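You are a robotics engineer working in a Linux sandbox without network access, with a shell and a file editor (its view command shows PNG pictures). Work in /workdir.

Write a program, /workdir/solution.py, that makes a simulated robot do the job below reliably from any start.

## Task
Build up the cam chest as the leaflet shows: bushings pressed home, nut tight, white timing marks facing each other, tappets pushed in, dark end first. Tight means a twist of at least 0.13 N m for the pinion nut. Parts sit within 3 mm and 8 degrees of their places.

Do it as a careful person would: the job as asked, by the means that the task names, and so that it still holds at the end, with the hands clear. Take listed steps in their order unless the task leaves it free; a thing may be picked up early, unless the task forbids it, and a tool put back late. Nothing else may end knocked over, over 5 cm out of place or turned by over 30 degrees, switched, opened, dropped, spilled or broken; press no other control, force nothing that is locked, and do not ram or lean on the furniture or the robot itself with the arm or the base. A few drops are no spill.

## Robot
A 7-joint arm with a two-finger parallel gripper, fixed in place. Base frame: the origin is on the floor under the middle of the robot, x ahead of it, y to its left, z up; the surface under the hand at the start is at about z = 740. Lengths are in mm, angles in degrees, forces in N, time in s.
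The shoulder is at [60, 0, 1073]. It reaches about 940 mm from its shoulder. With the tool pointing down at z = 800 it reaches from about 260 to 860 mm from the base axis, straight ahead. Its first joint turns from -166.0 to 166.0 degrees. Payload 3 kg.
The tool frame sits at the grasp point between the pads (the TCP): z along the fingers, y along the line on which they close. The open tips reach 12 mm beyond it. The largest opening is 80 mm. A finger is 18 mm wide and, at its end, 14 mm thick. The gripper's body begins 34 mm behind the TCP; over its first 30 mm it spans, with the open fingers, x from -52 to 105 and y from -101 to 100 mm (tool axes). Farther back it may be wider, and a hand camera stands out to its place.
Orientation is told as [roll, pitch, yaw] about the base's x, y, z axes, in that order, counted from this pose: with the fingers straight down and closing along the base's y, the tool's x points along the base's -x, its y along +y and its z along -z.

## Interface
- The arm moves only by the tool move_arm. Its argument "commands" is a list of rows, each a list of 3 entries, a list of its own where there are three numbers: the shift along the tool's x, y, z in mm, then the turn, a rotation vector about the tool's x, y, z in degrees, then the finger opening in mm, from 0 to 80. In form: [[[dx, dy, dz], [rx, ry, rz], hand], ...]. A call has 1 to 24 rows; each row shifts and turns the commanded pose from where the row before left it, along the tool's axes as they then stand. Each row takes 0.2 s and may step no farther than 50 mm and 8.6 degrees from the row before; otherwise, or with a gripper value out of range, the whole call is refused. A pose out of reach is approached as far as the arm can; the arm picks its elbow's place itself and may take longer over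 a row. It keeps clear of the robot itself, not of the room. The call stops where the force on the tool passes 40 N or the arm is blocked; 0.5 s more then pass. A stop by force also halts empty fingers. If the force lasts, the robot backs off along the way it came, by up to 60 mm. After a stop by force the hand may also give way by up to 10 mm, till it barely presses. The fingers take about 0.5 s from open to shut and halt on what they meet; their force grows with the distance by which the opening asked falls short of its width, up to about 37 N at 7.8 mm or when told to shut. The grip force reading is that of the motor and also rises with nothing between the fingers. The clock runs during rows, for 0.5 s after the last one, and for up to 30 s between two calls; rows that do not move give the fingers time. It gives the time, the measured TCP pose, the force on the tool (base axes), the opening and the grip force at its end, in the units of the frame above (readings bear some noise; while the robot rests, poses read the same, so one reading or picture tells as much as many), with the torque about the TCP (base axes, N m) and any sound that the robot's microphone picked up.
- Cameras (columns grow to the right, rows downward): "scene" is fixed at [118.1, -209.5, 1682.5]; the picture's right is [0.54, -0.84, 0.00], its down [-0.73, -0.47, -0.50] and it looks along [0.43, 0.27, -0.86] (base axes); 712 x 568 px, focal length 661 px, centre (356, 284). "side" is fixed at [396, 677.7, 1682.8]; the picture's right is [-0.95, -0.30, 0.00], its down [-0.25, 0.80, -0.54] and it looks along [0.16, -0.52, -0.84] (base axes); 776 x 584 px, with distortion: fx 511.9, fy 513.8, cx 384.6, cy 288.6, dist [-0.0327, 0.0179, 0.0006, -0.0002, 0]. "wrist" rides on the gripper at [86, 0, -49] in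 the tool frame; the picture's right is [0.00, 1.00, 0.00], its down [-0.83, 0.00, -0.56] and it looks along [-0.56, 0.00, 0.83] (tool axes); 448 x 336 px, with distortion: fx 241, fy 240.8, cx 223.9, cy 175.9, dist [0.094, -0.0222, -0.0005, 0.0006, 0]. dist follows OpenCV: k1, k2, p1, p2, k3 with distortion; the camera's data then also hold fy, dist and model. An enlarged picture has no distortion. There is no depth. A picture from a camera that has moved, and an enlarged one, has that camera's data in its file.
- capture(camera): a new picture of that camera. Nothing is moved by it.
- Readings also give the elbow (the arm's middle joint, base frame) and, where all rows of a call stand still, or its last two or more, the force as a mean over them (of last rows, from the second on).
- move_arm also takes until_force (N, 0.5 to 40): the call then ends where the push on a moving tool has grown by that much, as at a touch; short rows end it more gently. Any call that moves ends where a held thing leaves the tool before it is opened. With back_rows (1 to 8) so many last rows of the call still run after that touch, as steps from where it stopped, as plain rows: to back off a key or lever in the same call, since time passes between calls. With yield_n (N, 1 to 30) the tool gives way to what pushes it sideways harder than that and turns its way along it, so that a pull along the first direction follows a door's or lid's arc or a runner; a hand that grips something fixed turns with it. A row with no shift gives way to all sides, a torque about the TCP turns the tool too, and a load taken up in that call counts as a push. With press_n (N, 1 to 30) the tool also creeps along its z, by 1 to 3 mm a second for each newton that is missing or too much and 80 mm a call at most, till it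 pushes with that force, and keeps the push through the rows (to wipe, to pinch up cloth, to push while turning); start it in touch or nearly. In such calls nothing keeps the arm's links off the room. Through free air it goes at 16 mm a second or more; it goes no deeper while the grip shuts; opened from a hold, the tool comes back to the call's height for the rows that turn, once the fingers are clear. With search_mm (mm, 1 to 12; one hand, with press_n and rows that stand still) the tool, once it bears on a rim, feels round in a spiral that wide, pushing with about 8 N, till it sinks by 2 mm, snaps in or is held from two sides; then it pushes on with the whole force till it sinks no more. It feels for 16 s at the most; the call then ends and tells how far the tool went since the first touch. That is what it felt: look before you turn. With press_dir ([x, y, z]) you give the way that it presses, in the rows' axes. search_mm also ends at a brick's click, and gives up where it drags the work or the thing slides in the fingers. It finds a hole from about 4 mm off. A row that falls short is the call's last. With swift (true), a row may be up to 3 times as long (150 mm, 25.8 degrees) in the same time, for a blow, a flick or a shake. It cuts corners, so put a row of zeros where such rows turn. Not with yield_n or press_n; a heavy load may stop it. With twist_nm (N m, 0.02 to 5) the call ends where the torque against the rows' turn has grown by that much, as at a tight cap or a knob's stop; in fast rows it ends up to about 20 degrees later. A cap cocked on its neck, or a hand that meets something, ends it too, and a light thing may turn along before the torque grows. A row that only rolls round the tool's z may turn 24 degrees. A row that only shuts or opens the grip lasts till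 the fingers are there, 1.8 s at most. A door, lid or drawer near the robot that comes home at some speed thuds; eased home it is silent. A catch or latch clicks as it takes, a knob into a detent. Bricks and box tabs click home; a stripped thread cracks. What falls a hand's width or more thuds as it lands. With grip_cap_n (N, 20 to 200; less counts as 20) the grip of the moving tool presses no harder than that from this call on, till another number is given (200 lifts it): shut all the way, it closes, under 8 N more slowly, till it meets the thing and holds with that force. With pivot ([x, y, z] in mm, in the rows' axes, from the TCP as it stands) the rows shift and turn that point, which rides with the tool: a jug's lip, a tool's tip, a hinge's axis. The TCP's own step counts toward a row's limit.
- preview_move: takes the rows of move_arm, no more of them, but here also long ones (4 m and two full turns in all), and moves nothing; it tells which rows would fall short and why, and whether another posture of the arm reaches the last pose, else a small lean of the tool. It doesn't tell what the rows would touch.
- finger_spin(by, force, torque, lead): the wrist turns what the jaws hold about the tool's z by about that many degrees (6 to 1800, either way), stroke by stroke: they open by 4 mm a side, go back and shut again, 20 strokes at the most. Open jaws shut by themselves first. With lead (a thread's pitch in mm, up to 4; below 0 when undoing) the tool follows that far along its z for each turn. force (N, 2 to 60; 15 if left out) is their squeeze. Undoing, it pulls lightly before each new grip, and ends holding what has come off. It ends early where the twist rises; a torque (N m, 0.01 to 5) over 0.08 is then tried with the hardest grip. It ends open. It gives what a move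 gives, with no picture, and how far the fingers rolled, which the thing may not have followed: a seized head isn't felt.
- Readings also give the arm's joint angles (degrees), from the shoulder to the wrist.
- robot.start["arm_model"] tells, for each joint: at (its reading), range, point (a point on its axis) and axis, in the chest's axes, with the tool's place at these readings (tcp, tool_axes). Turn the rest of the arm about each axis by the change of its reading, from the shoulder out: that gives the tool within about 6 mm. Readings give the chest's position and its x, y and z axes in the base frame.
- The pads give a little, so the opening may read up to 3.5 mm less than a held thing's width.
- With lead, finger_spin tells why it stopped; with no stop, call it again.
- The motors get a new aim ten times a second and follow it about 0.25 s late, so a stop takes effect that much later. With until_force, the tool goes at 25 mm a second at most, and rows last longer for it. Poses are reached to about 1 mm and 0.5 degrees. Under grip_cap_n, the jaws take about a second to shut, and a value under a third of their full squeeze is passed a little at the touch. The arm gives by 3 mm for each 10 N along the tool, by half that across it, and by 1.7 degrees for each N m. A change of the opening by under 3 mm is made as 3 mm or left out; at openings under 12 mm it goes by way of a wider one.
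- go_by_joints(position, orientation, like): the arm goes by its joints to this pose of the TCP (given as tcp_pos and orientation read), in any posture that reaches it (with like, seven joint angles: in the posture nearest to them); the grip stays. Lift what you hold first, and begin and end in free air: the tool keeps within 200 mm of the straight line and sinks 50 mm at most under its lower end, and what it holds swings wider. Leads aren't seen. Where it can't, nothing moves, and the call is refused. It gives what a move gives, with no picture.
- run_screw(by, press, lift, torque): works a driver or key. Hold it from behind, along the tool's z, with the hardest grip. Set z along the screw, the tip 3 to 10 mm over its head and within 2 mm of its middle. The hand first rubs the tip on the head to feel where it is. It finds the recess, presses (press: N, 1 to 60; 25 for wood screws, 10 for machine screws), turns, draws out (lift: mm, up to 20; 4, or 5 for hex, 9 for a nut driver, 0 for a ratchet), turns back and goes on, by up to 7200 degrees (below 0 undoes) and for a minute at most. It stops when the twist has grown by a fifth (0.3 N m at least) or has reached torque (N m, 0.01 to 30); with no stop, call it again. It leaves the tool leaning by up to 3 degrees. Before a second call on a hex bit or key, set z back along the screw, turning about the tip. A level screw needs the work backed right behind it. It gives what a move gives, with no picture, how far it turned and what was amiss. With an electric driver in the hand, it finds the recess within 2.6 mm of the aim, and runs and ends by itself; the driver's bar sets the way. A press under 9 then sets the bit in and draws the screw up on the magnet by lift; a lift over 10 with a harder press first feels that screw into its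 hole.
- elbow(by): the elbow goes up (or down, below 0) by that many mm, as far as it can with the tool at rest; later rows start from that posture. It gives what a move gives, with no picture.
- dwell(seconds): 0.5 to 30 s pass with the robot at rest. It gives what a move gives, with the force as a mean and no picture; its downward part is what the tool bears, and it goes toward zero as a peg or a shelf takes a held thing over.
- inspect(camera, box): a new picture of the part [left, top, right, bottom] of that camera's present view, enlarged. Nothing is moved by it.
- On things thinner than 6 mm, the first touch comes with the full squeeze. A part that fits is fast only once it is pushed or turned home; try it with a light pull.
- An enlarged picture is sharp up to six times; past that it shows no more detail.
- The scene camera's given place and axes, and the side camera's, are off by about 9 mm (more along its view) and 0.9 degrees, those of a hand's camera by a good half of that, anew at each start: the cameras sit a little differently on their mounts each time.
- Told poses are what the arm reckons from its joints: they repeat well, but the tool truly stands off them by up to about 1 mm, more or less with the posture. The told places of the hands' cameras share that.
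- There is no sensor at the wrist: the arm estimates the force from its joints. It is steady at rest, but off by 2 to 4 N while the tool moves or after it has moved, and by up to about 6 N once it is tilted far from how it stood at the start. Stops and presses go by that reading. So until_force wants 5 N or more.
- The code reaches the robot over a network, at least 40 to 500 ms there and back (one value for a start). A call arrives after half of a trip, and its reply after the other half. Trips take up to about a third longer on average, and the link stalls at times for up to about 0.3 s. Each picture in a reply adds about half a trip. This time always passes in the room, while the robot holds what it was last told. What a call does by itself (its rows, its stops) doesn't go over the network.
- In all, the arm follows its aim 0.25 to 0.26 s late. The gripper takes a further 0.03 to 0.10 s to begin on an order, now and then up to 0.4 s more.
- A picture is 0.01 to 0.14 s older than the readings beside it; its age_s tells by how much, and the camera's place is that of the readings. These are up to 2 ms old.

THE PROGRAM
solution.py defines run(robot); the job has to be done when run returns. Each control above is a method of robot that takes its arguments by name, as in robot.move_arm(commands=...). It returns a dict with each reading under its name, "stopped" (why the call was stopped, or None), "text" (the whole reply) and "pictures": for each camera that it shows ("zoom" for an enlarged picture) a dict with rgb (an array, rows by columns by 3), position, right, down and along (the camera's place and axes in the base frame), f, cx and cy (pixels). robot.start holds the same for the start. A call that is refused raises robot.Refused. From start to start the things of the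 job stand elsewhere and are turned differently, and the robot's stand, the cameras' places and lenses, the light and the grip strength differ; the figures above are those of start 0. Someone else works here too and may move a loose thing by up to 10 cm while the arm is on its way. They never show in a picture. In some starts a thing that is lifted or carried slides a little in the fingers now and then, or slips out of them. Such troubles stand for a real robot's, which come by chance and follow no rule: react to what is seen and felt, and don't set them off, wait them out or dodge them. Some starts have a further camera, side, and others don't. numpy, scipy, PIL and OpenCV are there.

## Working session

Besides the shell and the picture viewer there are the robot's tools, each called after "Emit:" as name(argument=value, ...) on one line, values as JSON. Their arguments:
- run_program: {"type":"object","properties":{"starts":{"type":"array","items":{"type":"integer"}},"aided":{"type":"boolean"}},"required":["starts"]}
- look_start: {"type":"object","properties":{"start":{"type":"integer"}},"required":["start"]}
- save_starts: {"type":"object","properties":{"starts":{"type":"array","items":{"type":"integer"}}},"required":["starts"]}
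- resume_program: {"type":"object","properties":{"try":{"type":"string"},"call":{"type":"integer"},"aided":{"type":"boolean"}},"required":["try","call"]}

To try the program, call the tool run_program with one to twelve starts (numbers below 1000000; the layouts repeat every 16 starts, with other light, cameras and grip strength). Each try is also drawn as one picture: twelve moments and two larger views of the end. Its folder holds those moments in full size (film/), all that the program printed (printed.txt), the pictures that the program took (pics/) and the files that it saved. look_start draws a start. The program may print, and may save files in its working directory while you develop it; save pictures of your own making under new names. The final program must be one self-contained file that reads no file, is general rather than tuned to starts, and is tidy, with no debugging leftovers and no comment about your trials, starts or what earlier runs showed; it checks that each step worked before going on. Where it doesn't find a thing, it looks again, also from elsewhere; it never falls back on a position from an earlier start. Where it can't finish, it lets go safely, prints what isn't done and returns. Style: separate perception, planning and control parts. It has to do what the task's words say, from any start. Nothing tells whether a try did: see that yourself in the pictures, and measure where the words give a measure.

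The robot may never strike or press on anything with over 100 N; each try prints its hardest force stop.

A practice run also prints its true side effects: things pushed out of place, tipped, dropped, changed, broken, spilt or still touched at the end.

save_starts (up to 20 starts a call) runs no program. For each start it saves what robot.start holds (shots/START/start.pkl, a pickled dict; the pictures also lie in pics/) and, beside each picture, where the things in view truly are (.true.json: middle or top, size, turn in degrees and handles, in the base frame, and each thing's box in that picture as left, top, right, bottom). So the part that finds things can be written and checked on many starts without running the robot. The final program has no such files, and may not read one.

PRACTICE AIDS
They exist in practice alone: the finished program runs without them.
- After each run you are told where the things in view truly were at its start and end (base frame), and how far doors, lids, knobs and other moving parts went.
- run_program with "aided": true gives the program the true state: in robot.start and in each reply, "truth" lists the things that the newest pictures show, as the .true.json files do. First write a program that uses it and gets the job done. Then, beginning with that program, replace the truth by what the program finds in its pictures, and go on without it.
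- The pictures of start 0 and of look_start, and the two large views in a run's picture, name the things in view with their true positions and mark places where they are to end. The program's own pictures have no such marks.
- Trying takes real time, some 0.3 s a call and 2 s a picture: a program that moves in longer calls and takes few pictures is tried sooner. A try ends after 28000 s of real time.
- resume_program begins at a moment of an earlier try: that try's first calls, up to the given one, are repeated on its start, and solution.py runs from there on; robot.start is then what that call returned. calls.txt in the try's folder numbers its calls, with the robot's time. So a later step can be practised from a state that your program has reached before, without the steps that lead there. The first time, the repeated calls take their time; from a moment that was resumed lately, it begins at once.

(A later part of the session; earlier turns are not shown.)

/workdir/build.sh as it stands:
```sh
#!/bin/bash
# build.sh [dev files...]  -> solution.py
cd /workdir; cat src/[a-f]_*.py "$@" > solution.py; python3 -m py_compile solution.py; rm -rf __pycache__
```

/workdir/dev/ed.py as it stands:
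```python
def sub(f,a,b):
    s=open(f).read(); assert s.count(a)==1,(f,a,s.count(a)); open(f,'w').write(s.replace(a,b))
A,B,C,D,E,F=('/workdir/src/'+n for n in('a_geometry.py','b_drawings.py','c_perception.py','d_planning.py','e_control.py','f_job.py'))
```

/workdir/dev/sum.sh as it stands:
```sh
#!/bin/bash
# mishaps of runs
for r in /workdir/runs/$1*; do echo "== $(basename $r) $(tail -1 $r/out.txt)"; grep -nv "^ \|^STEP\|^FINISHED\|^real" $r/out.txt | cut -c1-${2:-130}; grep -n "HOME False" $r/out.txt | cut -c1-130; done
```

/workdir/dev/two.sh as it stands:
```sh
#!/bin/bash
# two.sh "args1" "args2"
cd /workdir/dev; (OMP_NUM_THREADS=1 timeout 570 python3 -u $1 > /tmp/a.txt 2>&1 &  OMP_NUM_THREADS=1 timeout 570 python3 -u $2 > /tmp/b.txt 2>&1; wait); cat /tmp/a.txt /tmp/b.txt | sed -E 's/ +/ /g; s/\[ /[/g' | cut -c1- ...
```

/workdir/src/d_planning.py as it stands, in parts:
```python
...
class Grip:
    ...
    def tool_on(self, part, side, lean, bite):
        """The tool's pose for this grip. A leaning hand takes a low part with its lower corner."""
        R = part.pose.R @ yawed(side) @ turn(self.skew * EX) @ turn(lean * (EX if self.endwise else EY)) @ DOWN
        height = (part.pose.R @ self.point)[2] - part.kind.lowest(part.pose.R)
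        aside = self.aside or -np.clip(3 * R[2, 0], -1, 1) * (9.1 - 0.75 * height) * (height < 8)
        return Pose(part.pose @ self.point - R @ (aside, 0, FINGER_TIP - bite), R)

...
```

```bash
cd /workdir; ./build.sh; grep -v "^    #" runs/019_start73/out.txt | cut -c1-170; grep "gauge/feel\|pick/set_opening\|settle" runs/019_start73/out.txt | cut -c1-150 | grep -v "op 3[0-9]"
```

```text
  stock [0] 3 r0 1s shim(57,-171,1 t0 0.58) | doubt
RES tray [  44.38 -279.93    0.  ]
  plan shim(57,-171,1 t0 0.58) 3s lee6 ('shim', 'picktilt 19', 'lean 20', 'bite -0.3', ('stage', array([-170., -290.,    0.]), 0))
  refit shim [3] d [-0. -0.  0.] [ 0. -0.  0.] sup 0.78
  refit shim [4] d [-0.31  0.3   0.  ] [-0. -0. -0.] sup 0.76
  refit shim [3, 4] d [-0.08  0.04  0.  ] [0. 0. 0.] sup 0.75
  inhand shim 5 at [-7.4 -0.  12.1] d [-0.2 -0.   0.5] [0.  0.5 0. ] sup 0.80 | free [ 0.3 -0.   0.2] [-0.   1.2 -0. ] 0.80 14
  inhand shim 6 at [-7.4 -0.1 12. ] d [ 0.  -0.  -0.1] [-0.   0.6 -0. ] sup 0.80 | free [-0.  -0.  -0.1] [-0.   0.6 -0. ] 0.79 14
RES pit True
  stock [7] 3 r0 0s shim(-169,-290,1 t0 0.68) | doubt
  refit shim [10] d [ 0.17 -0.22  0.  ] [-0.  0. -0.] sup 0.86
  refit shim [11] d [-0.45 -0.03  0.  ] [-0.  0. -0.] sup 0.74
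  refit shim [10, 11] d [ 0.15 -0.15  0.  ] [-0.  0. -0.] sup 0.73
blue shim: the arm was stopped: stopped in row 2: the held thing left the tool; the commanded pose is now the measured one
RES 10 False
  stock [12] 3 r0 0s shim(-164,-289,1 t0 0.66) | doubt
  refit shim [15] d [-0.2 -0.1  0. ] [ 0. -0. -0.] sup 0.84
  refit shim [16] d [-0.74  0.28  0.  ] [-0. -0. -0.] sup 0.69
  refit shim [15, 16] d [-0.24  0.09  0.  ] [-0. -0. -0.] sup 0.70
  inhand shim 17 at [ 8.2 -0.  12. ] d [ 0.  -0.   0.1] [ 0.   0.2 -0. ] sup 0.72 | free [-0.1 -0.   0.2] [ 0.   0.2 -0. ] 0.72 14
  inhand shim 18 at [ 8.2 -0.  12. ] d [-0.  0.  0.] [ 0.  0. -0.] sup 0.81 | free [-0.1  0.   0.1] [ 0. -0. -0.] 0.81 14
RES -20 True
  stock [19] 3 r0 0s shim(-169,-290,1 t0 0.67) | doubt
  refit shim [22] d [-0.23 -0.1   0.  ] [ 0. -0.  0.] sup 0.88
  refit shim [23] d [-0.5   0.18  0.  ] [-0.  0.  0.] sup 0.75
  refit shim [22, 23] d [-0.35  0.02  0.  ] [-0. -0. -0.] sup 0.75
  inhand shim 24 at [-5.8  0.  12.3] d [2.  0.  0.4] [ 0.   4.6 -0. ] sup 0.65 | free [2.  0.  0.4] [ 0.   4.6 -0. ] 0.74 14
  inhand shim 25 at [-5.9  0.  12.4] d [-0.   0.   0.1] [ 0.  -0.9 -0. ] sup 0.79 | free [-0.1  0.   0.1] [ 0. -1. -0.] 0.79 14
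  inhand shim 26 at [-6.3 -0.  12.9] d [-0.5 -0.   0.5] [ 0.  -2.4  0. ] sup 0.73 | free [-3.5 -0.   2.8] [ 0.  -8.5  0. ] 0.73 14
RES 30 True
  stock [27] 3 r0 0s shim(-169,-290,1 t0 0.64) | doubt
RES -35 no plan 0
  refit shim [30] d [ 0.16 -0.03  0.  ] [ 0.  0. -0.] sup 0.94
  refit shim [31] d [-0.82 -0.19  0.  ] [ 0.  0. -0.] sup 0.90
  refit shim [30, 31] d [-0.35 -0.1   0.  ] [ 0.  0. -0.] sup 0.66
  inhand shim 32 at [-6.6  0.  13.8] d [0.8 0.  1.7] [-0.   0.8 -0. ] sup 0.44 | free [0.8 0.  1.7] [-0.   0.8 -0. ] 0.76 14
  inhand shim 33 at [-6.5  0.  13.8] d [ 0.1  0.  -0.1] [-0.  0. -0.] sup 0.81 | free [ 0.1  0.  -0.1] [-0.   0.1 -0. ] 0.80 14
RES 45 True
  stock [34] 3 r0 0s shim(-169,-290,1 t0 0.66) | doubt
RES -50 no plan 0
STEP blue shim cpu 17
  plan shim(-169,-290,1 t0 0.66) 1s lee6 ('shim', 'picktilt 0', 'lean 0', 'bite 0.5', 'final')
  refit shim [37] d [-0.01 -0.38  0.  ] [-0.  0. -0.] sup 0.86
  refit shim [38] d [-0.68  0.02  0.  ] [ 0. -0. -0.] sup 0.68
  refit shim [37, 38] d [-0.02 -0.24  0.  ] [ 0.  0. -0.] sup 0.69
  inhand shim 39 at [-2.9  0.  11.9] d [-2.6  0.  -0.2] [-0.   0.8  0. ] sup 0.55 | free [-2.6  0.  -0.2] [-0.   0.8  0. ] 0.66 14
  inhand shim 40 at [-2.9  0.  11.9] d [-0.  0.  0.] [-0.  0.  0.] sup 0.65 | free [-1.5  0.   1.3] [-0.  -2.1 -0. ] 0.68 14
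  inhand shim 41 at [-2.9  0.  12. ] d [-0.   0.   0.1] [-0.  -0.1 -0. ] sup 0.76 | free [-0.3  0.   0.2] [-0.  -0.3 -0. ] 0.75 14
  inhand shim 42 at [-2.9  0.1 11.9] d [-0.  0. -0.] [ 0.   0.3 -0. ] sup 0.71 | free [-0.2  0.   0.1] [ 0.  0. -0.] 0.69 14
  HOME True shim [43] [ 0.08 -0.02 -0.63] [0. 0. 0.] 0.87
FINISHED
real 257 cpu 20 clock 1569
    #14 1325s pick/gauge/feel [6] [ 637.4 -299.3  756.8] e [ 0.4 -0.8  4.3] F [-2.8, 0.7, 0.6] op 18.1 0.1 stopped in row 14=the force on the tool cha
    #18 1329s pick/set_opening  [ 637.2 -298.9  754.5] e [ 0.2 -0.3 -0.2] F [-1.3, 0.1, 1.2] op 24.9 28.9  
    #43 1372s pick/gauge/feel [6] [ 409.3 -421.2  756.4] e [0.1 0.1 5.4] F [-0.8, 0.5, 1.3] op 18.4 0.1 stopped in row 11=the force on the tool chang 
    #50 1378s pick/set_opening  [ 409.1 -421.1  754.9] e [-0.1  0.1  0.4] F [-0.5, -1.0, 0.3] op 24.3 29.3  
    #70 1409s pick/gauge/feel [6] [ 419.3 -417.6  757.2] e [0.5 0.4 4.7] F [-0.5, 0.0, -1.8] op 18.4 0.1 stopped in row 10=the force on the tool chang
    #74 1412s pick/set_opening  [ 419.1 -418.   755.2] e [0.3 0.1 0. ] F [-1.9, -0.7, -0.2] op 25.6 29.6  
    #99 1452s pick/gauge/feel [6] [ 411.3 -419.9  757.8] e [-0.4  0.2  5. ] F [-1.4, 0.6, 0.1] op 17.5 0.1 stopped in row 10=the force on the tool cha
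    #103 1456s pick/set_opening  [ 411.6 -419.9  755.5] e [-0.1  0.1 -0.2] F [-1.4, 0.0, -0.5] op 24.5 29.8  
    #130 1501s pick/gauge/feel [6] [ 408.3 -422.9  757.4] e [-0.4 -0.2  4.9] F [-2.5, 0.7, 0.4] op 17.7 0.0 stopped in row 11=the force on the tool ch
    #135 1506s pick/set_opening  [ 408.2 -422.7  755. ] e [-0.4  0.  -0.3] F [-2.5, 0.6, -0.5] op 24.7 29.7  
    #160 1547s pick/gauge/feel [6] [ 410.4 -420.8  755. ] e [-0.7  0.2  5.3] F [-1.4, -0.1, 0.2] op 17.9 0.1 stopped in row 11=the force on the tool c
    #164 1551s pick/set_opening  [ 410.7 -420.7  753.3] e [-0.3  0.2  0.2] F [-0.9, -0.4, -0.2] op 24.9 28.9  
```

```bash
cd /workdir/dev; cat > e.py <<'E'
from ed import *
sub(D,"-np.clip(3 * R[2, 0], -1, 1) * (9.1 - 0.75 * height) * (height < 8)","-np.clip(10 * R[2, 0] / height, -1, 1) * (9 - 0.75 * height) * (height < 8)")
E
python e.py; cat t17.py | head -30; ./two.sh "t17.py 0 1 2 3 4 5 6 7" "t17.py 8 9 10 11 12 13 14 15" 260
```

```text
from lib import *
K=Kinematics(pickle.load(open('/workdir/shots/1/start.pkl','rb')))
def desc(T,cp): return 't%d y%d'%(angle_between(T.axis,-EZ),wrap(heading(swing(T.axis,-EZ)@-T.R[:,0])-cp.yaw))
for k in map(int,sys.argv[1:]):
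    sc=load_scene(k); P=Planner(K,sc); cp=sc.chest.pose; t00=time.time(); n=0
    for st in leaflet_steps(cp):
        log=[]; t=time.time()
        for i in range(5 if sc.loose_ones(st.kind) else 0):
            mv=P.plan(st); n+=1
            if not mv: log.append('FAIL'); break
            if isinstance(mv,Drag): sc.forget(mv.part); sc.loose.append(Thing(mv.part.kind,mv.part.pose.shifted(mv.way[-1]))); log+=['DRAG',cp.local(mv.part.middle).round(),mv.way[-1],desc(mv.tool,cp)]; continue
            sc.forget(mv.part); lean=heading(mv.hold.axis[[2,0]]*(-1,1))
            log.append('END'*mv.grip.endwise+'%s%s t%d[%s lean%d bite%.1f -> %s %s]'%(mv.part.kind.name[:4],cp.local(mv.part.middle).round()[:2],angle_between(mv.part.pose.axis,EZ),desc(mv.tool,cp),round(lean),12-(mv.hold@(mv.grip.point))[2],desc(mv.target@mv.hold.inverse(),cp),'' if mv.final else '%s t%d'%(cp.local(mv.target.p)[:2].round(),angle_between(mv.target.axis,EZ))))
            if mv.final: break
            sc.loose.append(Thing(mv.part.kind,settled(mv.part.kind,mv.target,mv.tilt)))
        if len(log)>2 or 'FAIL' in log or time.time()-t>8 or (st.kind in (TAPPET,SHIM) and (len(log)>1 or angle_between(mv.tool.axis,-EZ)>3)) or os.environ.get('ALL'): print('  ',k,st.name,*log,'%.1fs'%(time.time()-t),flush=True)
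        sc.fitted.append(Thing(st.kind,st.home))
    print('L',k,'moves',n,'cpu',round(time.time()-t00))
 0 blue bushing gree[100. 302.] t0[t0 y-171 lean0 bite9.5 -> t0 y0 [-170. 410.] t0] bush[234. 395.] t0[t39 y-155 lean40 bite4.0 -> t39 y-89 [-170. -110.] t0] bush[-170. -110.] t0[t0 y-7 lean0 bite4.0 -> t0 y27 ] 23.8s
L 0 moves 22 cpu 38
L 1 moves 20 cpu 16
 2 blue bushing bush[156. 398.] t0[t9 y-142 lean10 bite9.0 -> t9 y120 [-170. 410.] t0] bush[-170. 410.] t0[t0 y-3 lean0 bite4.0 -> t0 y23 ] 8.9s
L 2 moves 21 cpu 23
L 3 moves 20 cpu 17
L 4 moves 20 cpu 18
 5 blue bushing bush[234. 429.] t0[t10 y-155 lean10 bite9.0 -> t10 y0 [-150. 390.] t0] bush[-150. 390.] t0[t0 y-1 lean0 bite4.0 -> t0 y23 ] 10.2s
 5 red tappet tapp[-45. -206.] t90[t9 y0 lean90 bite8.0 -> t0 y-22 ] 0.1s
L 5 moves 21 cpu 25
 6 red tappet tapp[-45. -206.] t89[t10 y0 lean90 bite8.0 -> t0 y-22 ] 0.1s
L 6 moves 20 cpu 15
 7 blue tappet tapp[-120. -111.] t90[t10 y-32 lean90 bite8.0 -> t0 y22 ] 0.1s
L 7 moves 21 cpu 24
 8 green bushing bush[187. 398.] t0[t4 y-155 lean5 bite9.0 -> t4 y59 [-190. 370.] t0] bush[-190. 370.] t0[t0 y55 lean0 bite4.0 -> t0 y10 ] 12.1s
 8 red tappet tapp[-45. -206.] t89[t9 y0 lean90 bite8.0 -> t0 y-22 ] 0.1s
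L 8 moves 22 cpu 31
 9 red tappet tapp[-38. -227.] t90[t10 y-1 lean90 bite8.0 -> t0 y-22 ] 0.1s
 9 green tappet tapp[-37. -181.] t90[t20 y-1 lean90 bite8.0 -> t0 y22 ] 0.1s
L 9 moves 20 cpu 18
L 10 moves 19 cpu 14
 11 worm ENDworm[130. -151.] t90[t0 y155 lean4 bite2.0 -> t0 y-29 [-162. 423.] t90] worm[-170. 410.] t90[t30 y-119 lean60 bite6.0 -> t53 y150 [-171. 411.] t5] worm[-171. 411.] t0[t0 y-18 lean0 bite6.0 -> t0 y141 ] 7.5s
L 11 moves 23 cpu 25
 12 red tappet tapp[-62. -176.] t90[t9 y0 lean90 bite8.0 -> t0 y-22 ] 0.1s
L 12 moves 20 cpu 18
 13 red tappet tapp[-37. -210.] t89[t9 y0 lean90 bite5.5 -> t0 y-22 ] 0.1s
L 13 moves 22 cpu 25
L 14 moves 21 cpu 16
 15 blue bushing bush[131. 422.] t180[t29 y-51 lean150 bite0.5 -> t46 y150 [-178. 295.] t104] bush[-170. 290.] t78[t28 y-29 lean-50 bite9.0 -> t31 y60 [-172. 287.] t17] bush[-172. 287.] t0[t0 y15 lean0 bite4.0 -> t0 y26 ] 17.5s
L 15 moves 22 cpu 33
```

```bash
cd /workdir; ./build.sh dev/dbg.py; cp -r src dev/bak/src_ctx9b
```

```text
(no output)
```

Emit:
run_program(starts=[76,77,78,79,80,81,82,83,84,85,86,87])

```text
start 76: the program ran to its end; ended at 1160 s after 629 calls; force stops 0; side effects: none; picture: runs/020_start76/film.png
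truly, at the start (base frame, mm): red cam gear middle [484.0, 76.0, 776.0], turned -37.0 degrees; yellow cam gear middle [432.0, 280.0, 776.0], turned -10.0 degrees; green cam gear middle [718.0, 208.0, 776.0], turned -101.0 degrees; blue cam gear middle [454.0, -170.0, 776.0], turned 86.0 degrees; oil pump worm middle [464.0, -10.0, 755.0], turned 19.0 degrees; pinion gear middle [417.0, -351.0, 745.0], turned 4.0 degrees; tappet middle [518.0, -256.0, 768.0], turned -90.0 degrees; brass shim middle [599.0, -277.0, 757.0], turned -87.0 degrees; tappet middle [518.0, -302.0, 768.0], turned -90.0 degrees; brass shim middle [602.0, -323.0, 757.0], turned -87.0 degrees; tappet middle [518.0, -348.0, 768.0], turned -90.0 degrees; brass shim middle [604.0, -369.0, 757.0], turned -87.0 degrees; tappet middle [519.0, -394.0, 768.0], turned -90.0 degrees; brass shim middle [607.0, -415.0, 757.0], turned -87.0 degrees; bronze bushing middle [460.0, 167.0, 750.0], turned -125.0 degrees; bronze bushing middle [693.0, 120.0, 750.0], turned 10.0 degrees
truly, at the end (base frame, mm): red cam gear middle [602.0, -1.0, 807.0], turned -89.0 degrees; yellow cam gear middle [580.0, -52.0, 807.0], turned -89.0 degrees; green cam gear middle [580.0, -108.0, 807.0], turned -90.0 degrees; blue cam gear middle [602.0, -159.0, 807.0], turned -90.0 degrees; oil pump worm middle [621.0, -59.0, 795.0], turned 140.0 degrees; pinion gear middle [621.0, -59.0, 816.0], turned -90.0 degrees; tappet middle [561.0, 16.0, 797.0], turned -113.0 degrees; brass shim middle [602.0, -1.0, 823.0], turned -99.0 degrees; tappet middle [540.0, -35.0, 797.0], turned -113.0 degrees; brass shim middle [580.0, -52.0, 823.0], turned -75.0 degrees; tappet middle [540.0, -124.0, 797.0], turned -68.0 degrees; brass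 shim middle [580.0, -108.0, 823.0], turned -13.0 degrees; tappet middle [561.0, -176.0, 797.0], turned -68.0 degrees; brass shim middle [602.0, -159.0, 823.0], turned 20.0 degrees; bronze bushing middle [601.0, -1.0, 778.0], turned -55.0 degrees; bronze bushing middle [580.0, -108.0, 778.0], turned -80.0 degrees

start 77: the simulator could not run this start; take another

start 78: the program ran to its end; ended at 479 s after 299 calls; force stops 0; side effects: none; picture: runs/020_start78/film.png
truly, at the start (base frame, mm): red cam gear middle [695.0, 256.0, 763.0], turned -27.0 degrees; yellow cam gear middle [433.0, 383.0, 776.0], turned 139.0 degrees; green cam gear middle [459.0, 79.0, 776.0], turned -171.0 degrees; blue cam gear middle [466.0, -52.0, 763.0], turned 163.0 degrees; oil pump worm middle [724.0, 114.0, 755.0], turned 81.0 degrees; pinion gear middle [833.0, -219.0, 745.0], turned 125.0 degrees; tappet middle [488.0, -176.0, 768.0], turned -73.0 degrees; brass shim middle [611.0, -119.0, 757.0], turned -88.0 degrees; tappet middle [501.0, -220.0, 768.0], turned -73.0 degrees; brass shim middle [613.0, -165.0, 757.0], turned -88.0 degrees; tappet middle [515.0, -264.0, 768.0], turned -73.0 degrees; brass shim middle [614.0, -211.0, 757.0], turned -88.0 degrees; tappet middle [528.0, -308.0, 768.0], turned -73.0 degrees; brass shim middle [616.0, -257.0, 757.0], turned -88.0 degrees; bronze bushing middle [583.0, 524.0, 750.0], turned -116.0 degrees; bronze bushing middle [445.0, 147.0, 750.0], turned -64.0 degrees
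truly, at the end (base frame, mm): red cam gear middle [695.0, 256.0, 763.0], turned -27.0 degrees; yellow cam gear middle [433.0, 383.0, 776.0], turned 139.0 degrees; green cam gear middle [459.0, 79.0, 776.0], turned -171.0 degrees; blue cam gear middle [466.0, -52.0, 763.0], turned 163.0 degrees; oil pump worm middle [621.0, 91.0, 795.0], turned -128.0 degrees; pinion gear middle [622.0, 90.0, 816.0], turned -86.0 degrees; tappet middle [488.0, -176.0, 768.0], turned -73.0 degrees; brass shim middle [611.0, -119.0, 757.0], turned -88.0 degrees; tappet middle [501.0, -220.0, 768.0], turned -73.0 degrees; brass shim middle [613.0, -165.0, 757.0], turned -88.0 degrees; tappet middle [515.0, -264.0, 768.0], turned -73.0 degrees; brass shim middle [614.0, -211.0, 757.0], turned -88.0 degrees; tappet middle [528.0, -308.0, 768.0], turned -73.0 degrees; brass shim middle [616.0, -257.0, 757.0], turned -88.0 degrees; bronze bushing middle [580.0, 42.0, 778.0], turned 158.0 degrees; bronze bushing middle [601.0, 149.0, 778.0], turned 105.0 degrees

start 79: the program ran to its end; ended at 1170 s after 616 calls; force stops 0; side effects: none; picture: runs/020_start79/film.png
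truly, at the start (base frame, mm): red cam gear middle [746.0, 252.0, 776.0], turned -110.0 degrees; yellow cam gear middle [587.0, 439.0, 776.0], turned 56.0 degrees; green cam gear middle [684.0, 184.0, 763.0], turned 167.0 degrees; blue cam gear middle [458.0, 428.0, 776.0], turned -162.0 degrees; oil pump worm middle [714.0, -438.0, 753.0], turned 174.0 degrees; pinion gear middle [719.0, -346.0, 753.0], turned 34.0 degrees; tappet middle [496.0, -271.0, 768.0], turned -101.0 degrees; brass shim middle [602.0, -252.0, 757.0], turned -86.0 degrees; tappet middle [487.0, -316.0, 768.0], turned -101.0 degrees; brass shim middle [604.0, -298.0, 757.0], turned -86.0 degrees; tappet middle [478.0, -362.0, 768.0], turned -101.0 degrees; brass shim middle [607.0, -344.0, 757.0], turned -86.0 degrees; tappet middle [469.0, -407.0, 768.0], turned -101.0 degrees; brass shim middle [610.0, -390.0, 757.0], turned -86.0 degrees; bronze bushing middle [580.0, 349.0, 758.0], turned -6.0 degrees; bronze bushing middle [387.0, 134.0, 750.0], turned 111.0 degrees
truly, at the end (base frame, mm): red cam gear middle [602.0, 49.0, 807.0], turned -89.0 degrees; yellow cam gear middle [580.0, -2.0, 807.0], turned -89.0 degrees; green cam gear middle [580.0, -58.0, 807.0], turned -91.0 degrees; blue cam gear middle [602.0, -109.0, 807.0], turned -90.0 degrees; oil pump worm middle [621.0, -9.0, 795.0], turned -126.0 degrees; pinion gear middle [621.0, -10.0, 816.0], turned -90.0 degrees; tappet middle [561.0, 66.0, 797.0], turned -113.0 degrees; brass shim middle [601.0, 49.0, 823.0], turned -100.0 degrees; tappet middle [540.0, 15.0, 797.0], turned -113.0 degrees; brass shim middle [580.0, -2.0, 823.0], turned -49.0 degrees; tappet middle [540.0, -75.0, 797.0], turned -68.0 degrees;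 brass shim middle [580.0, -57.0, 823.0], turned 0.0 degrees; tappet middle [561.0, -126.0, 797.0], turned -68.0 degrees; brass shim middle [602.0, -110.0, 823.0], turned 20.0 degrees; bronze bushing middle [580.0, -58.0, 778.0], turned -126.0 degrees; bronze bushing middle [601.0, 49.0, 778.0], turned -120.0 degrees

start 80: the program ran to its end; ended at 1412 s after 697 calls; force stops 0; side effects: none; picture: runs/020_start80/film.png
truly, at the start (base frame, mm): red cam gear middle [596.0, 278.0, 781.0], turned -45.0 degrees; yellow cam gear middle [473.0, 156.0, 776.0], turned -32.0 degrees; green cam gear middle [680.0, 372.0, 776.0], turned -14.0 degrees; blue cam gear middle [455.0, 285.0, 763.0], turned -122.0 degrees; oil pump worm middle [793.0, -171.0, 755.0], turned -21.0 degrees; pinion gear middle [440.0, -195.0, 745.0], turned -166.0 degrees; tappet middle [514.0, -142.0, 768.0], turned -81.0 degrees; brass shim middle [616.0, -136.0, 757.0], turned -90.0 degrees; tappet middle [521.0, -187.0, 768.0], turned -81.0 degrees; brass shim middle [616.0, -182.0, 757.0], turned -90.0 degrees; tappet middle [528.0, -233.0, 768.0], turned -81.0 degrees; brass shim middle [616.0, -228.0, 757.0], turned -90.0 degrees; tappet middle [535.0, -278.0, 768.0], turned -81.0 degrees; brass shim middle [616.0, -274.0, 757.0], turned -90.0 degrees; bronze bushing middle [586.0, 560.0, 750.0], turned -21.0 degrees; bronze bushing middle [394.0, 430.0, 750.0], turned 93.0 degrees
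truly, at the end (base frame, mm): red cam gear middle [602.0, 149.0, 807.0], turned -90.0 degrees; yellow cam gear middle [580.0, 98.0, 807.0], turned -92.0 degrees; green cam gear middle [580.0, 42.0, 807.0], turned -90.0 degrees; blue cam gear middle [602.0, -9.0, 807.0], turned -91.0 degrees; oil pump worm middle [621.0, 91.0, 795.0], turned 39.0 degrees; pinion gear middle [622.0, 90.0, 816.0], turned -90.0 degrees; tappet middle [561.0, 166.0, 797.0], turned -112.0 degrees; brass shim middle [601.0, 149.0, 823.0], turned -100.0 degrees; tappet middle [540.0, 114.0, 797.0], turned -113.0 degrees; brass shim middle [580.0, 97.0, 823.0], turned 130.0 degrees; tappet middle [540.0, 25.0, 797.0], turned -68.0 degrees; brass shim middle [580.0, 42.0, 823.0], turned 0.0 degrees; tappet middle [561.0, -26.0, 797.0], turned -67.0 degrees; brass shim middle [602.0, -9.0, 823.0], turned 20.0 degrees; bronze bushing middle [580.0, 98.0, 778.0], turned 59.0 degrees; bronze bushing middle [601.0, 149.0, 778.0], turned -117.0 degrees

start 81: the program ran to its end; ended at 1133 s after 570 calls; force stops 0; side effects: none; picture: runs/020_start81/film.png
truly, at the start (base frame, mm): red cam gear middle [794.0, 343.0, 776.0], turned -145.0 degrees; yellow cam gear middle [556.0, 488.0, 776.0], turned -129.0 degrees; green cam gear middle [488.0, 51.0, 776.0], turned 120.0 degrees; blue cam gear middle [363.0, 390.0, 776.0], turned -128.0 degrees; oil pump worm middle [724.0, -41.0, 755.0], turned 129.0 degrees; pinion gear middle [804.0, -279.0, 745.0], turned -39.0 degrees; tappet middle [464.0, -180.0, 768.0], turned -104.0 degrees; brass shim middle [572.0, -202.0, 757.0], turned -101.0 degrees; tappet middle [452.0, -225.0, 768.0], turned -104.0 degrees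; brass shim middle [563.0, -247.0, 757.0], turned -101.0 degrees; tappet middle [441.0, -269.0, 768.0], turned -104.0 degrees; brass shim middle [555.0, -292.0, 757.0], turned -101.0 degrees; tappet middle [429.0, -314.0, 768.0], turned -104.0 degrees; brass shim middle [546.0, -338.0, 757.0], turned -101.0 degrees; bronze bushing middle [432.0, 314.0, 750.0], turned -54.0 degrees; bronze bushing middle [668.0, 388.0, 758.0], turned 142.0 degrees
truly, at the end (base frame, mm): red cam gear middle [602.0, 99.0, 807.0], turned -91.0 degrees; yellow cam gear middle [580.0, 47.0, 807.0], turned -90.0 degrees; green cam gear middle [580.0, -8.0, 807.0], turned -91.0 degrees; blue cam gear middle [602.0, -59.0, 807.0], turned -90.0 degrees; oil pump worm middle [621.0, 41.0, 795.0], turned -78.0 degrees; pinion gear middle [621.0, 40.0, 816.0], turned -90.0 degrees; tappet middle [561.0, 116.0, 797.0], turned -113.0 degrees; brass shim middle [601.0, 99.0, 823.0], turned -100.0 degrees; tappet middle [540.0, 64.0, 797.0], turned -113.0 degrees; brass shim middle [580.0, 48.0, 823.0], turned -50.0 degrees; tappet middle [540.0, -25.0, 797.0], turned -68.0 degrees; brass shim middle [580.0, -8.0, 823.0], turned 0.0 degrees; tappet middle [561.0, -76.0, 797.0], turned -68.0 degrees; brass shim middle [601.0, -59.0, 823.0], turned 20.0 degrees; bronze bushing middle [580.0, 48.0, 778.0], turned 136.0 degrees; bronze bushing middle [580.0, -8.0, 778.0], turned 152.0 degrees

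start 82: the program ran to its end; ended at 1046 s after 617 calls; force stops 0; side effects: none; picture: runs/020_start82/film.png
truly, at the start (base frame, mm): red cam gear middle [472.0, 93.0, 776.0], turned -72.0 degrees; yellow cam gear middle [330.0, 279.0, 776.0], turned 107.0 degrees; green cam gear middle [474.0, 248.0, 776.0], turned -1.0 degrees; blue cam gear middle [435.0, -9.0, 776.0], turned 88.0 degrees; oil pump worm middle [715.0, -22.0, 755.0], turned -13.0 degrees; pinion gear middle [843.0, -153.0, 745.0], turned 149.0 degrees; tappet middle [436.0, -100.0, 768.0], turned -100.0 degrees; brass shim middle [563.0, -123.0, 757.0], turned -99.0 degrees; tappet middle [429.0, -145.0, 768.0], turned -100.0 degrees; brass shim middle [556.0, -169.0, 757.0], turned -99.0 degrees; tappet middle [421.0, -191.0, 768.0], turned -100.0 degrees; brass shim middle [548.0, -214.0, 757.0], turned -99.0 degrees; tappet middle [413.0, -236.0, 768.0], turned -100.0 degrees; brass shim middle [541.0, -260.0, 757.0], turned -99.0 degrees; bronze bushing middle [730.0, 221.0, 750.0], turned 123.0 degrees; bronze bushing middle [612.0, 549.0, 750.0], turned -80.0 degrees
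truly, at the end (base frame, mm): red cam gear middle [602.0, 149.0, 807.0], turned -89.0 degrees; yellow cam gear middle [580.0, 98.0, 807.0], turned -91.0 degrees; green cam gear middle [580.0, 42.0, 807.0], turned -90.0 degrees; blue cam gear middle [602.0, -9.0, 807.0], turned -90.0 degrees; oil pump worm middle [621.0, 90.0, 795.0], turned 135.0 degrees; pinion gear middle [621.0, 90.0, 816.0], turned -90.0 degrees; tappet middle [561.0, 166.0, 797.0], turned -113.0 degrees; brass shim middle [601.0, 148.0, 823.0], turned -119.0 degrees; tappet middle [540.0, 114.0, 797.0], turned -113.0 degrees; brass shim middle [581.0, 98.0, 823.0], turned -50.0 degrees; tappet middle [540.0, 25.0, 797.0], turned -68.0 degrees; brass shim middle [580.0, 42.0, 823.0], turned -42.0 degrees; tappet middle [561.0, -26.0, 797.0], turned -68.0 degrees; brass shim middle [602.0, -10.0, 823.0], turned 20.0 degrees; bronze bushing middle [580.0, 98.0, 778.0], turned -36.0 degrees; bronze bushing middle [580.0, 42.0, 778.0], turned -171.0 degrees

start 83: the program ran to its end; ended at 1109 s after 595 calls; force stops 0; side effects: none; picture: runs/020_start83/film.png
truly, at the start (base frame, mm): red cam gear middle [675.0, 283.0, 776.0], turned -174.0 degrees; yellow cam gear middle [470.0, 99.0, 763.0], turned 154.0 degrees; green cam gear middle [795.0, 396.0, 776.0], turned 105.0 degrees; blue cam gear middle [352.0, 101.0, 776.0], turned 63.0 degrees; oil pump worm middle [429.0, -188.0, 755.0], turned -96.0 degrees; pinion gear middle [746.0, -269.0, 745.0], turned 15.0 degrees; tappet middle [536.0, -216.0, 768.0], turned -94.0 degrees; brass shim middle [616.0, -186.0, 757.0], turned -90.0 degrees; tappet middle [532.0, -262.0, 768.0], turned -94.0 degrees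; brass shim middle [616.0, -232.0, 757.0], turned -90.0 degrees; tappet middle [529.0, -308.0, 768.0], turned -94.0 degrees; brass shim middle [616.0, -278.0, 757.0], turned -90.0 degrees; tappet middle [526.0, -353.0, 768.0], turned -94.0 degrees; brass shim middle [616.0, -324.0, 757.0], turned -90.0 degrees; bronze bushing middle [720.0, 202.0, 750.0], turned 83.0 degrees; bronze bushing middle [406.0, 387.0, 750.0], turned 158.0 degrees
truly, at the end (base frame, mm): red cam gear middle [602.0, 99.0, 807.0], turned -90.0 degrees; yellow cam gear middle [580.0, 48.0, 807.0], turned -90.0 degrees; green cam gear middle [580.0, -8.0, 807.0], turned -88.0 degrees; blue cam gear middle [602.0, -59.0, 807.0], turned -94.0 degrees; oil pump worm middle [622.0, 41.0, 795.0], turned 54.0 degrees; pinion gear middle [622.0, 41.0, 816.0], turned -90.0 degrees; tappet middle [561.0, 116.0, 797.0], turned -113.0 degrees; brass shim middle [602.0, 99.0, 823.0], turned -100.0 degrees; tappet middle [540.0, 65.0, 797.0], turned -113.0 degrees; brass shim middle [581.0, 48.0, 823.0], turned 130.0 degrees; tappet middle [540.0, -24.0, 797.0], turned -67.0 degrees; brass shim middle [580.0, -7.0, 823.0], turned 0.0 degrees; tappet middle [561.0, -76.0, 797.0], turned -68.0 degrees; brass shim middle [602.0, -59.0, 823.0], turned 21.0 degrees; bronze bushing middle [580.0, 48.0, 778.0], turned -76.0 degrees; bronze bushing middle [601.0, 99.0, 778.0], turned -79.0 degrees

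start 84: the program ran to its end; ended at 934 s after 553 calls; force stops 0; side effects: none; picture: runs/020_start84/film.png
truly, at the start (base frame, mm): red cam gear middle [750.0, -370.0, 776.0], turned 60.0 degrees; yellow cam gear middle [458.0, -145.0, 776.0], turned 137.0 degrees; green cam gear middle [821.0, -248.0, 776.0], turned 127.0 degrees; blue cam gear middle [417.0, -238.0, 776.0], turned -110.0 degrees; oil pump worm middle [225.0, -363.0, 755.0], turned 107.0 degrees; pinion gear middle [95.0, -506.0, 745.0], turned 32.0 degrees; tappet middle [197.0, -556.0, 768.0], turned -132.0 degrees; brass shim middle [269.0, -602.0, 757.0], turned -135.0 degrees; tappet middle [166.0, -590.0, 768.0], turned -132.0 degrees; brass shim middle [236.0, -635.0, 757.0], turned -135.0 degrees; tappet middle [135.0, -624.0, 768.0], turned -132.0 degrees; brass shim middle [204.0, -668.0, 757.0], turned -135.0 degrees; tappet middle [104.0, -658.0, 768.0], turned -132.0 degrees; brass shim middle [171.0, -700.0, 757.0], turned -135.0 degrees; bronze bushing middle [507.0, -79.0, 750.0], turned 24.0 degrees; bronze bushing middle [652.0, -70.0, 750.0], turned 10.0 degrees
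truly, at the end (base frame, mm): red cam gear middle [460.0, -391.0, 807.0], turned -134.0 degrees; yellow cam gear middle [409.0, -412.0, 807.0], turned -135.0 degrees; green cam gear middle [370.0, -451.0, 807.0], turned -135.0 degrees; blue cam gear middle [348.0, -502.0, 807.0], turned -136.0 degrees; oil pump worm middle [433.0, -446.0, 795.0], turned -127.0 degrees; pinion gear middle [433.0, -446.0, 816.0], turned -135.0 degrees; tappet middle [443.0, -350.0, 797.0], turned -157.0 degrees; brass shim middle [460.0, -390.0, 823.0], turned -144.0 degrees; tappet middle [392.0, -371.0, 797.0], turned -158.0 degrees; brass shim middle [409.0, -412.0, 823.0], turned 85.0 degrees; tappet middle [329.0, -434.0, 797.0], turned -112.0 degrees; brass shim middle [369.0, -451.0, 823.0], turned -45.0 degrees; tappet middle [308.0, -486.0, 797.0], turned -112.0 degrees; brass shim middle [348.0, -502.0, 823.0], turned -25.0 degrees; bronze bushing middle [460.0, -390.0, 778.0], turned 88.0 degrees; bronze bushing middle [409.0, -412.0, 778.0], turned 66.0 degrees

start 85: the program ran to its end; ended at 1021 s after 592 calls; force stops 0; side effects: none; picture: runs/020_start85/film.png
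truly, at the start (base frame, mm): red cam gear middle [745.0, 143.0, 776.0], turned -107.0 degrees; yellow cam gear middle [570.0, 341.0, 776.0], turned -158.0 degrees; green cam gear middle [473.0, -27.0, 776.0], turned 81.0 degrees; blue cam gear middle [481.0, -182.0, 776.0], turned 76.0 degrees; oil pump worm middle [459.0, -400.0, 755.0], turned 122.0 degrees; pinion gear middle [680.0, -439.0, 753.0], turned 141.0 degrees; tappet middle [535.0, -336.0, 768.0], turned -90.0 degrees; brass shim middle [616.0, -336.0, 757.0], turned -90.0 degrees; tappet middle [535.0, -382.0, 768.0], turned -90.0 degrees; brass shim middle [616.0, -382.0, 757.0], turned -90.0 degrees; tappet middle [535.0, -428.0, 768.0], turned -90.0 degrees; brass shim middle [616.0, -428.0, 757.0], turned -90.0 degrees; tappet middle [535.0, -474.0, 768.0], turned -90.0 degrees; brass shim middle [616.0, -474.0, 757.0], turned -90.0 degrees; bronze bushing middle [700.0, 54.0, 750.0], turned 33.0 degrees; bronze bushing middle [673.0, 227.0, 758.0], turned -22.0 degrees
truly, at the end (base frame, mm): red cam gear middle [602.0, -51.0, 807.0], turned -93.0 degrees; yellow cam gear middle [580.0, -102.0, 807.0], turned -89.0 degrees; green cam gear middle [580.0, -158.0, 807.0], turned -90.0 degrees; blue cam gear middle [602.0, -209.0, 807.0], turned -89.0 degrees; oil pump worm middle [621.0, -109.0, 795.0], turned -98.0 degrees; pinion gear middle [621.0, -110.0, 816.0], turned -91.0 degrees; tappet middle [561.0, -34.0, 797.0], turned -112.0 degrees; brass shim middle [601.0, -51.0, 823.0], turned -100.0 degrees; tappet middle [540.0, -85.0, 797.0], turned -112.0 degrees; brass shim middle [580.0, -102.0, 823.0], turned 130.0 degrees; tappet middle [540.0, -175.0, 797.0], turned -67.0 degrees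; brass shim middle [581.0, -158.0, 823.0], turned 0.0 degrees; tappet middle [561.0, -226.0, 797.0], turned -67.0 degrees; brass shim middle [601.0, -209.0, 823.0], turned 20.0 degrees; bronze bushing middle [580.0, -102.0, 778.0], turned -177.0 degrees; bronze bushing middle [580.0, -158.0, 778.0], turned -12.0 degrees

start 86: the program ran to its end; ended at 1540 s after 792 calls; force stops 0; side effects: none; picture: runs/020_start86/film.png
truly, at the start (base frame, mm): red cam gear middle [517.0, -409.0, 772.0], turned -73.0 degrees; yellow cam gear middle [465.0, -209.0, 763.0], turned 73.0 degrees; green cam gear middle [261.0, -298.0, 776.0], turned 148.0 degrees; blue cam gear middle [223.0, -431.0, 776.0], turned 88.0 degrees; oil pump worm middle [283.0, -842.0, 755.0], turned -133.0 degrees; pinion gear middle [77.0, -419.0, 745.0], turned -140.0 degrees; tappet middle [176.0, -581.0, 768.0], turned -135.0 degrees; brass shim middle [233.0, -638.0, 757.0], turned -135.0 degrees; tappet middle [144.0, -613.0, 768.0], turned -135.0 degrees; brass shim middle [201.0, -670.0, 757.0], turned -135.0 degrees; tappet middle [111.0, -646.0, 768.0], turned -135.0 degrees; brass shim middle [168.0, -703.0, 757.0], turned -135.0 degrees; tappet middle [78.0, -678.0, 768.0], turned -135.0 degrees; brass shim middle [136.0, -735.0, 757.0], turned -135.0 degrees; bronze bushing middle [615.0, -86.0, 750.0], turned -38.0 degrees; bronze bushing middle [667.0, -365.0, 750.0], turned -22.0 degrees
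truly, at the end (base frame, mm): red cam gear middle [425.0, -426.0, 807.0], turned -137.0 degrees; yellow cam gear middle [373.0, -447.0, 807.0], turned -132.0 degrees; green cam gear middle [334.0, -487.0, 807.0], turned -138.0 degrees; blue cam gear middle [313.0, -538.0, 807.0], turned -132.0 degrees; oil pump worm middle [397.0, -481.0, 795.0], turned -37.0 degrees; pinion gear middle [397.0, -481.0, 816.0], turned -135.0 degrees; tappet middle [408.0, -385.0, 797.0], turned -157.0 degrees; brass shim middle [425.0, -426.0, 823.0], turned -145.0 degrees; tappet middle [356.0, -407.0, 797.0], turned -158.0 degrees; brass shim middle [373.0, -448.0, 823.0], turned 85.0 degrees; tappet middle [294.0, -470.0, 797.0], turned -113.0 degrees; brass shim middle [334.0, -487.0, 823.0], turned -46.0 degrees; tappet middle [272.0, -521.0, 797.0], turned -112.0 degrees; brass shim middle [313.0, -538.0, 823.0], turned -25.0 degrees; bronze bushing middle [373.0, -447.0, 778.0], turned 27.0 degrees; bronze bushing middle [313.0, -538.0, 778.0], turned 79.0 degrees

start 87: the program ran to its end; ended at 1123 s after 603 calls; force stops 0; side effects: none; picture: runs/020_start87/film.png
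truly, at the start (base frame, mm): red cam gear middle [478.0, 112.0, 776.0], turned -174.0 degrees; yellow cam gear middle [349.0, 163.0, 776.0], turned -79.0 degrees; green cam gear middle [616.0, 241.0, 781.0], turned -39.0 degrees; blue cam gear middle [788.0, 432.0, 776.0], turned -32.0 degrees; oil pump worm middle [814.0, -139.0, 755.0], turned 110.0 degrees; pinion gear middle [721.0, -30.0, 745.0], turned -173.0 degrees; tappet middle [460.0, -40.0, 768.0], turned -123.0 degrees; brass shim middle [573.0, -146.0, 757.0], turned -94.0 degrees; tappet middle [435.0, -79.0, 768.0], turned -123.0 degrees; brass shim middle [570.0, -192.0, 757.0], turned -94.0 degrees; tappet middle [411.0, -118.0, 768.0], turned -123.0 degrees; brass shim middle [566.0, -238.0, 757.0], turned -94.0 degrees; tappet middle [386.0, -157.0, 768.0], turned -123.0 degrees; brass shim middle [562.0, -283.0, 757.0], turned -94.0 degrees; bronze bushing middle [453.0, 527.0, 750.0], turned 85.0 degrees; bronze bushing middle [531.0, 433.0, 758.0], turned -159.0 degrees
truly, at the end (base frame, mm): red cam gear middle [602.0, 149.0, 807.0], turned -90.0 degrees; yellow cam gear middle [580.0, 98.0, 807.0], turned -91.0 degrees; green cam gear middle [580.0, 42.0, 807.0], turned -90.0 degrees; blue cam gear middle [602.0, -9.0, 807.0], turned -92.0 degrees; oil pump worm middle [621.0, 91.0, 795.0], turned 160.0 degrees; pinion gear middle [622.0, 90.0, 816.0], turned -90.0 degrees; tappet middle [561.0, -26.0, 797.0], turned -67.0 degrees; brass shim middle [602.0, 149.0, 823.0], turned -115.0 degrees; tappet middle [540.0, 25.0, 797.0], turned -67.0 degrees; brass shim middle [581.0, 97.0, 823.0], turned 40.0 degrees; tappet middle [540.0, 114.0, 797.0], turned -113.0 degrees; brass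 shim middle [580.0, 43.0, 823.0], turned -1.0 degrees; tappet middle [561.0, 166.0, 797.0], turned -112.0 degrees; brass shim middle [601.0, -9.0, 823.0], turned 19.0 degrees; bronze bushing middle [580.0, 42.0, 778.0], turned 105.0 degrees; bronze bushing middle [580.0, 98.0, 778.0], turned -62.0 degrees
```

```bash
cd /workdir; ./build.sh; dev/sum.sh 020 170
```

```text
== 020_start76 real 1915 cpu 231 clock 1160
108:blue bushing: the bushing isn't where it was
405:yellow shim: the arm was stopped: stopped in row 3: the held thing left the tool; the commanded pose is now the measured one
605:The cam chest is built up.
== 020_start77   stock [19] 56 r0 894s | doubt shim(-198,-294,29 t46 0.34) shim(29,-345,14 t10 0.32) shim(214,152,19 t51 0.32) shim(-198,-294,28 t47 0.32)
== 020_start78 real 1329 cpu 218 clock 479
241:Stopped, as no nut can be reached. Not done: nut, yellow cam gear, red cam gear, green cam gear, blue cam gear, red shim, yellow shim, green shim, blue shim, red tapp
== 020_start79 real 1955 cpu 222 clock 1169
56:yellow bushing: the bushing isn't where it was
154:REFUSED the robot refused a move: it found no way there; nothing moved [ 24.  16.   7. 140.  32.  41.  35.] [  19.    9.   22.  146.  123.    8. -142.]
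600:The cam chest is built up.
== 020_start80 real 2242 cpu 276 clock 1411
113:green bushing: the arm was stopped: the held thing left the tool; the commanded pose is now the measured one
189:blue bushing: the arm was stopped: stopped in row 4: the held thing left the tool; the commanded pose is now the measured one
413:blue cam gear: the arm was stopped: stopped in row 5: the held thing left the tool; the commanded pose is now the measured one
674:The cam chest is built up.
== 020_start81 real 1793 cpu 166 clock 1132
554:The cam chest is built up.
== 020_start82 real 1746 cpu 188 clock 1046
214:pinion: the arm was stopped: the held thing left the tool; the commanded pose is now the measured one
431:green shim: the arm was stopped: the held thing left the tool; the commanded pose is now the measured one
603:The cam chest is built up.
== 020_start83 real 1830 cpu 190 clock 1109
30:red bushing: the bushing isn't where it was
102:green bushing: the arm was stopped: stopped in row 4: the held thing left the tool; the commanded pose is now the measured one
580:The cam chest is built up.
== 020_start84 real 1757 cpu 198 clock 933
537:The cam chest is built up.
== 020_start85 real 1689 cpu 188 clock 1021
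305:green cam gear: the green cam gear isn't where it was
576:The cam chest is built up.
== 020_start86 real 2418 cpu 241 clock 1540
30:red bushing: the bushing isn't where it was
118:green bushing: the arm was stopped: stopped in row 3: the held thing left the tool; the commanded pose is now the measured one
391:red cam gear: the arm was stopped: stopped in row 4: the held thing left the tool; the commanded pose is now the measured one
778:The cam chest is built up.
== 020_start87 real 1831 cpu 182 clock 1123
364:red shim: the arm was stopped: stopped in row 3: the held thing left the tool; the commanded pose is now the measured one
588:The cam chest is built up.
```

```bash
cd /workdir; cut -c1-250 runs/020_start77/out.txt | tail -8; ls runs/020_start77 runs/020_start77/pics | head -20; echo; grep -v "^    #" runs/020_start78/out.txt | cut -c1-400 | sed -n '1,4p'; tail -22 runs/020_start78/out.txt | cut -c1-200
```

```text
    #62 46s survey/sweep_bench/travel  [ 509.4  -36.1 1000.5] e [ 0.3 -0.2 -0.3] F [-0.3, -0.2, 2.0] op 80.0 0.1  
    #67 49s survey/sweep_bench/travel  [ 511.7 -217.  1000.6] e [ 0.2  0.2 -0.2] F [1.0, 0.0, -0.2] op 80.0 0.1  
    #72 51s survey/sweep_bench/travel  [ 512.6 -395.1 1000.9] e [-0.3 -0.2  0.1] F [1.2, 0.6, 0.9] op 80.0 0.0  
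    #77 54s survey/sweep_bench/travel  [ 453.1 -469.3 1001. ] e [-0.5  0.7  0.2] F [1.7, -0.3, 1.9] op 80.0 0.0  
    #82 60s survey/sweep_bench/travel  [ 641.3 -458.2  994.8] e [ 0.1 -0.3 -0.3] F [0.4, -0.4, 0.2] op 80.0 0.1  
    #87 62s survey/sweep_bench/travel  [ 634.1 -324.4  994.9] e [ 0.2 -0.1 -0.2] F [0.7, -1.4, 1.5] op 80.0 0.1  
    #92 65s survey/sweep_bench/travel  [ 626.3 -183.5  994.7] e [-0.2  0.1 -0.4] F [0.2, -0.8, 2.0] op 80.0 0.1  
  stock [19] 56 r0 894s | doubt shim(-198,-294,29 t46 0.34) shim(29,-345,14 t10 0.32) shim(214,152,19 t51 0.32) shim(-198,-294,28 t47 0.32)
runs/020_start77:
out.txt
pics
printed.txt
solution.py

runs/020_start77/pics:
000_scene.json
000_scene.png
000_side.json
000_side.png
000_wrist.json
000_wrist.png
002_zoom.json
002_zoom.png
004_zoom.json
004_zoom.png
005_zoom.json
005_zoom.png
006_zoom.json

  stock [19] 56 r0 87s yell(-146,313,36 t0 0.63) gree(-121,9,36 t0 0.56) bush(-134,77,9 t0 0.62) bush(143,314,9 t0 0.60) bush(2,454,10 t0 0.56) bush(-57,466,9 t0 0.54) worm(143,43,15 t0 0.68) pini(253,-289,5 t0 0.59) red (114,186,24 t59 0.58) blue(-113,-121,24 t59 0.56) | doubt nut(207,211,45 t60 0.33) nut(207,213,44 t56 0.31) nut(-62,-136,20 t26 0.26) nut(210,222,54 t83 0.25)
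  stock [75] 3 r0 6s | doubt nut(279,165,10 t58 0.35) nut(281,162,5 t35 0.33) nut(336,229,5 t10 0.33) nut(279,166,7 t34 0.31)
  stock [78] 3 r0 3s | doubt nut(-62,-135,22 t59 0.24)
STEP red bushing cpu 157
  inhand pinion 125 at [-0.4 -0.1  8.6] d [ 0. -0.  0.] [-0.   0.1  0.1] sup 0.64 | free [ 1.  -0.  -0.6] [-0.   0.5  0. ] 0.64 14
    #285 440s slide_in/offer/feel [10] [622.1  90.2 851.4] e [ 0.7  0.2 -0.1] F [0.2, 0.7, 0.2] op 30.2 35.8  
    #286 444s slide_in/ease_in/feel [7] [622.   90.2 831.7] e [0.6 0.2 7.2] F [-1.4, 0.9, 1.0] op 30.2 36.0 stopped in row 20=the force on the tool chang  
    #287 445s slide_in/ease_in  [621.8  90.3 833.3] e [ 0.4  0.3 -0.4] F [-0.9, 0.8, -0.7] op 30.2 36.1  
    #288 447s slide_in/ease_in/feel [7] [621.4  90.1 831.2] e [0.  0.1 6.7] F [-1.0, 1.1, 0.1] op 30.2 35.4 stopped in row 7=the force on the tool change  
    #289 448s slide_in/ease_in  [621.6  90.1 833. ] e [ 0.2  0.1 -0.2] F [-1.0, 0.5, -1.6] op 30.2 35.4  
    #290 451s slide_in/ease_in/feel [7] [621.5  90.1 824.7] e [0.1 0.1 0.2] F [0.6, 0.9, -0.6] op 30.2 35.4  
  inhand pinion 126 at [-0.3 -0.1  8.5] d [ 0.1 -0.  -0.1] [ 0.  -0.6 -0.1] sup 0.62 | free [ 0.4 -0.  -0.2] [ 0.  -0.2 -0.1] 0.62 14
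    #292 452s release/set_opening  [621.5  90.1 824.9] e [0.1 0.1 0.4] F [0.7, 0.9, -0.2] op 38.5 0.0  
    #293 454s release  [621.   90.2 848. ] e [-0.6  0.3 -0.6] F [-0.7, 1.7, -0.7] op 38.5 0.1  
    #294 455s rise  [621.6  89.4 940.3] e [ 0.2 -0.6  0.4] F [-0.4, 1.1, -1.1] op 38.5 0.1  
  HOME True pinion [127] [-0.02  0.01 -0.59] [0.  0.  3.6] 0.69
STEP nut cpu 186
  plan None 17s lee3 None
    #296 474s plan_afresh/search/look_round/set_opening  [621.7  89.6 940. ] e [ 0.2 -0.2 -0. ] F [-0.3, 1.1, -1.0] op 79.9 0.0  
    #297 476s search/look_round/travel  [ 541.4 -135.7 1070.1] e [-0.  -0.4  0.2] F [0.1, 0.7, -0.9] op 79.9 0.0  
    #298 479s search/look_round/travel  [ 808.9 -210.   902.9] e [ 0.9  0.1 -0.5] F [-0.2, 2.0, -0.7] op 79.9 0.0  
  stock [128] 1 r0 0s nut(264,-239,6 t0 0.42) | doubt
  plan None 15s lee3 None
Stopped, as no nut can be reached. Not done: nut, yellow cam gear, red cam gear, green cam gear, blue cam gear, red shim, yellow shim, green shim, blue shim, red tappet, yellow tappet, green tappet, b
FINISHED
real 1329 cpu 218 clock 479
```

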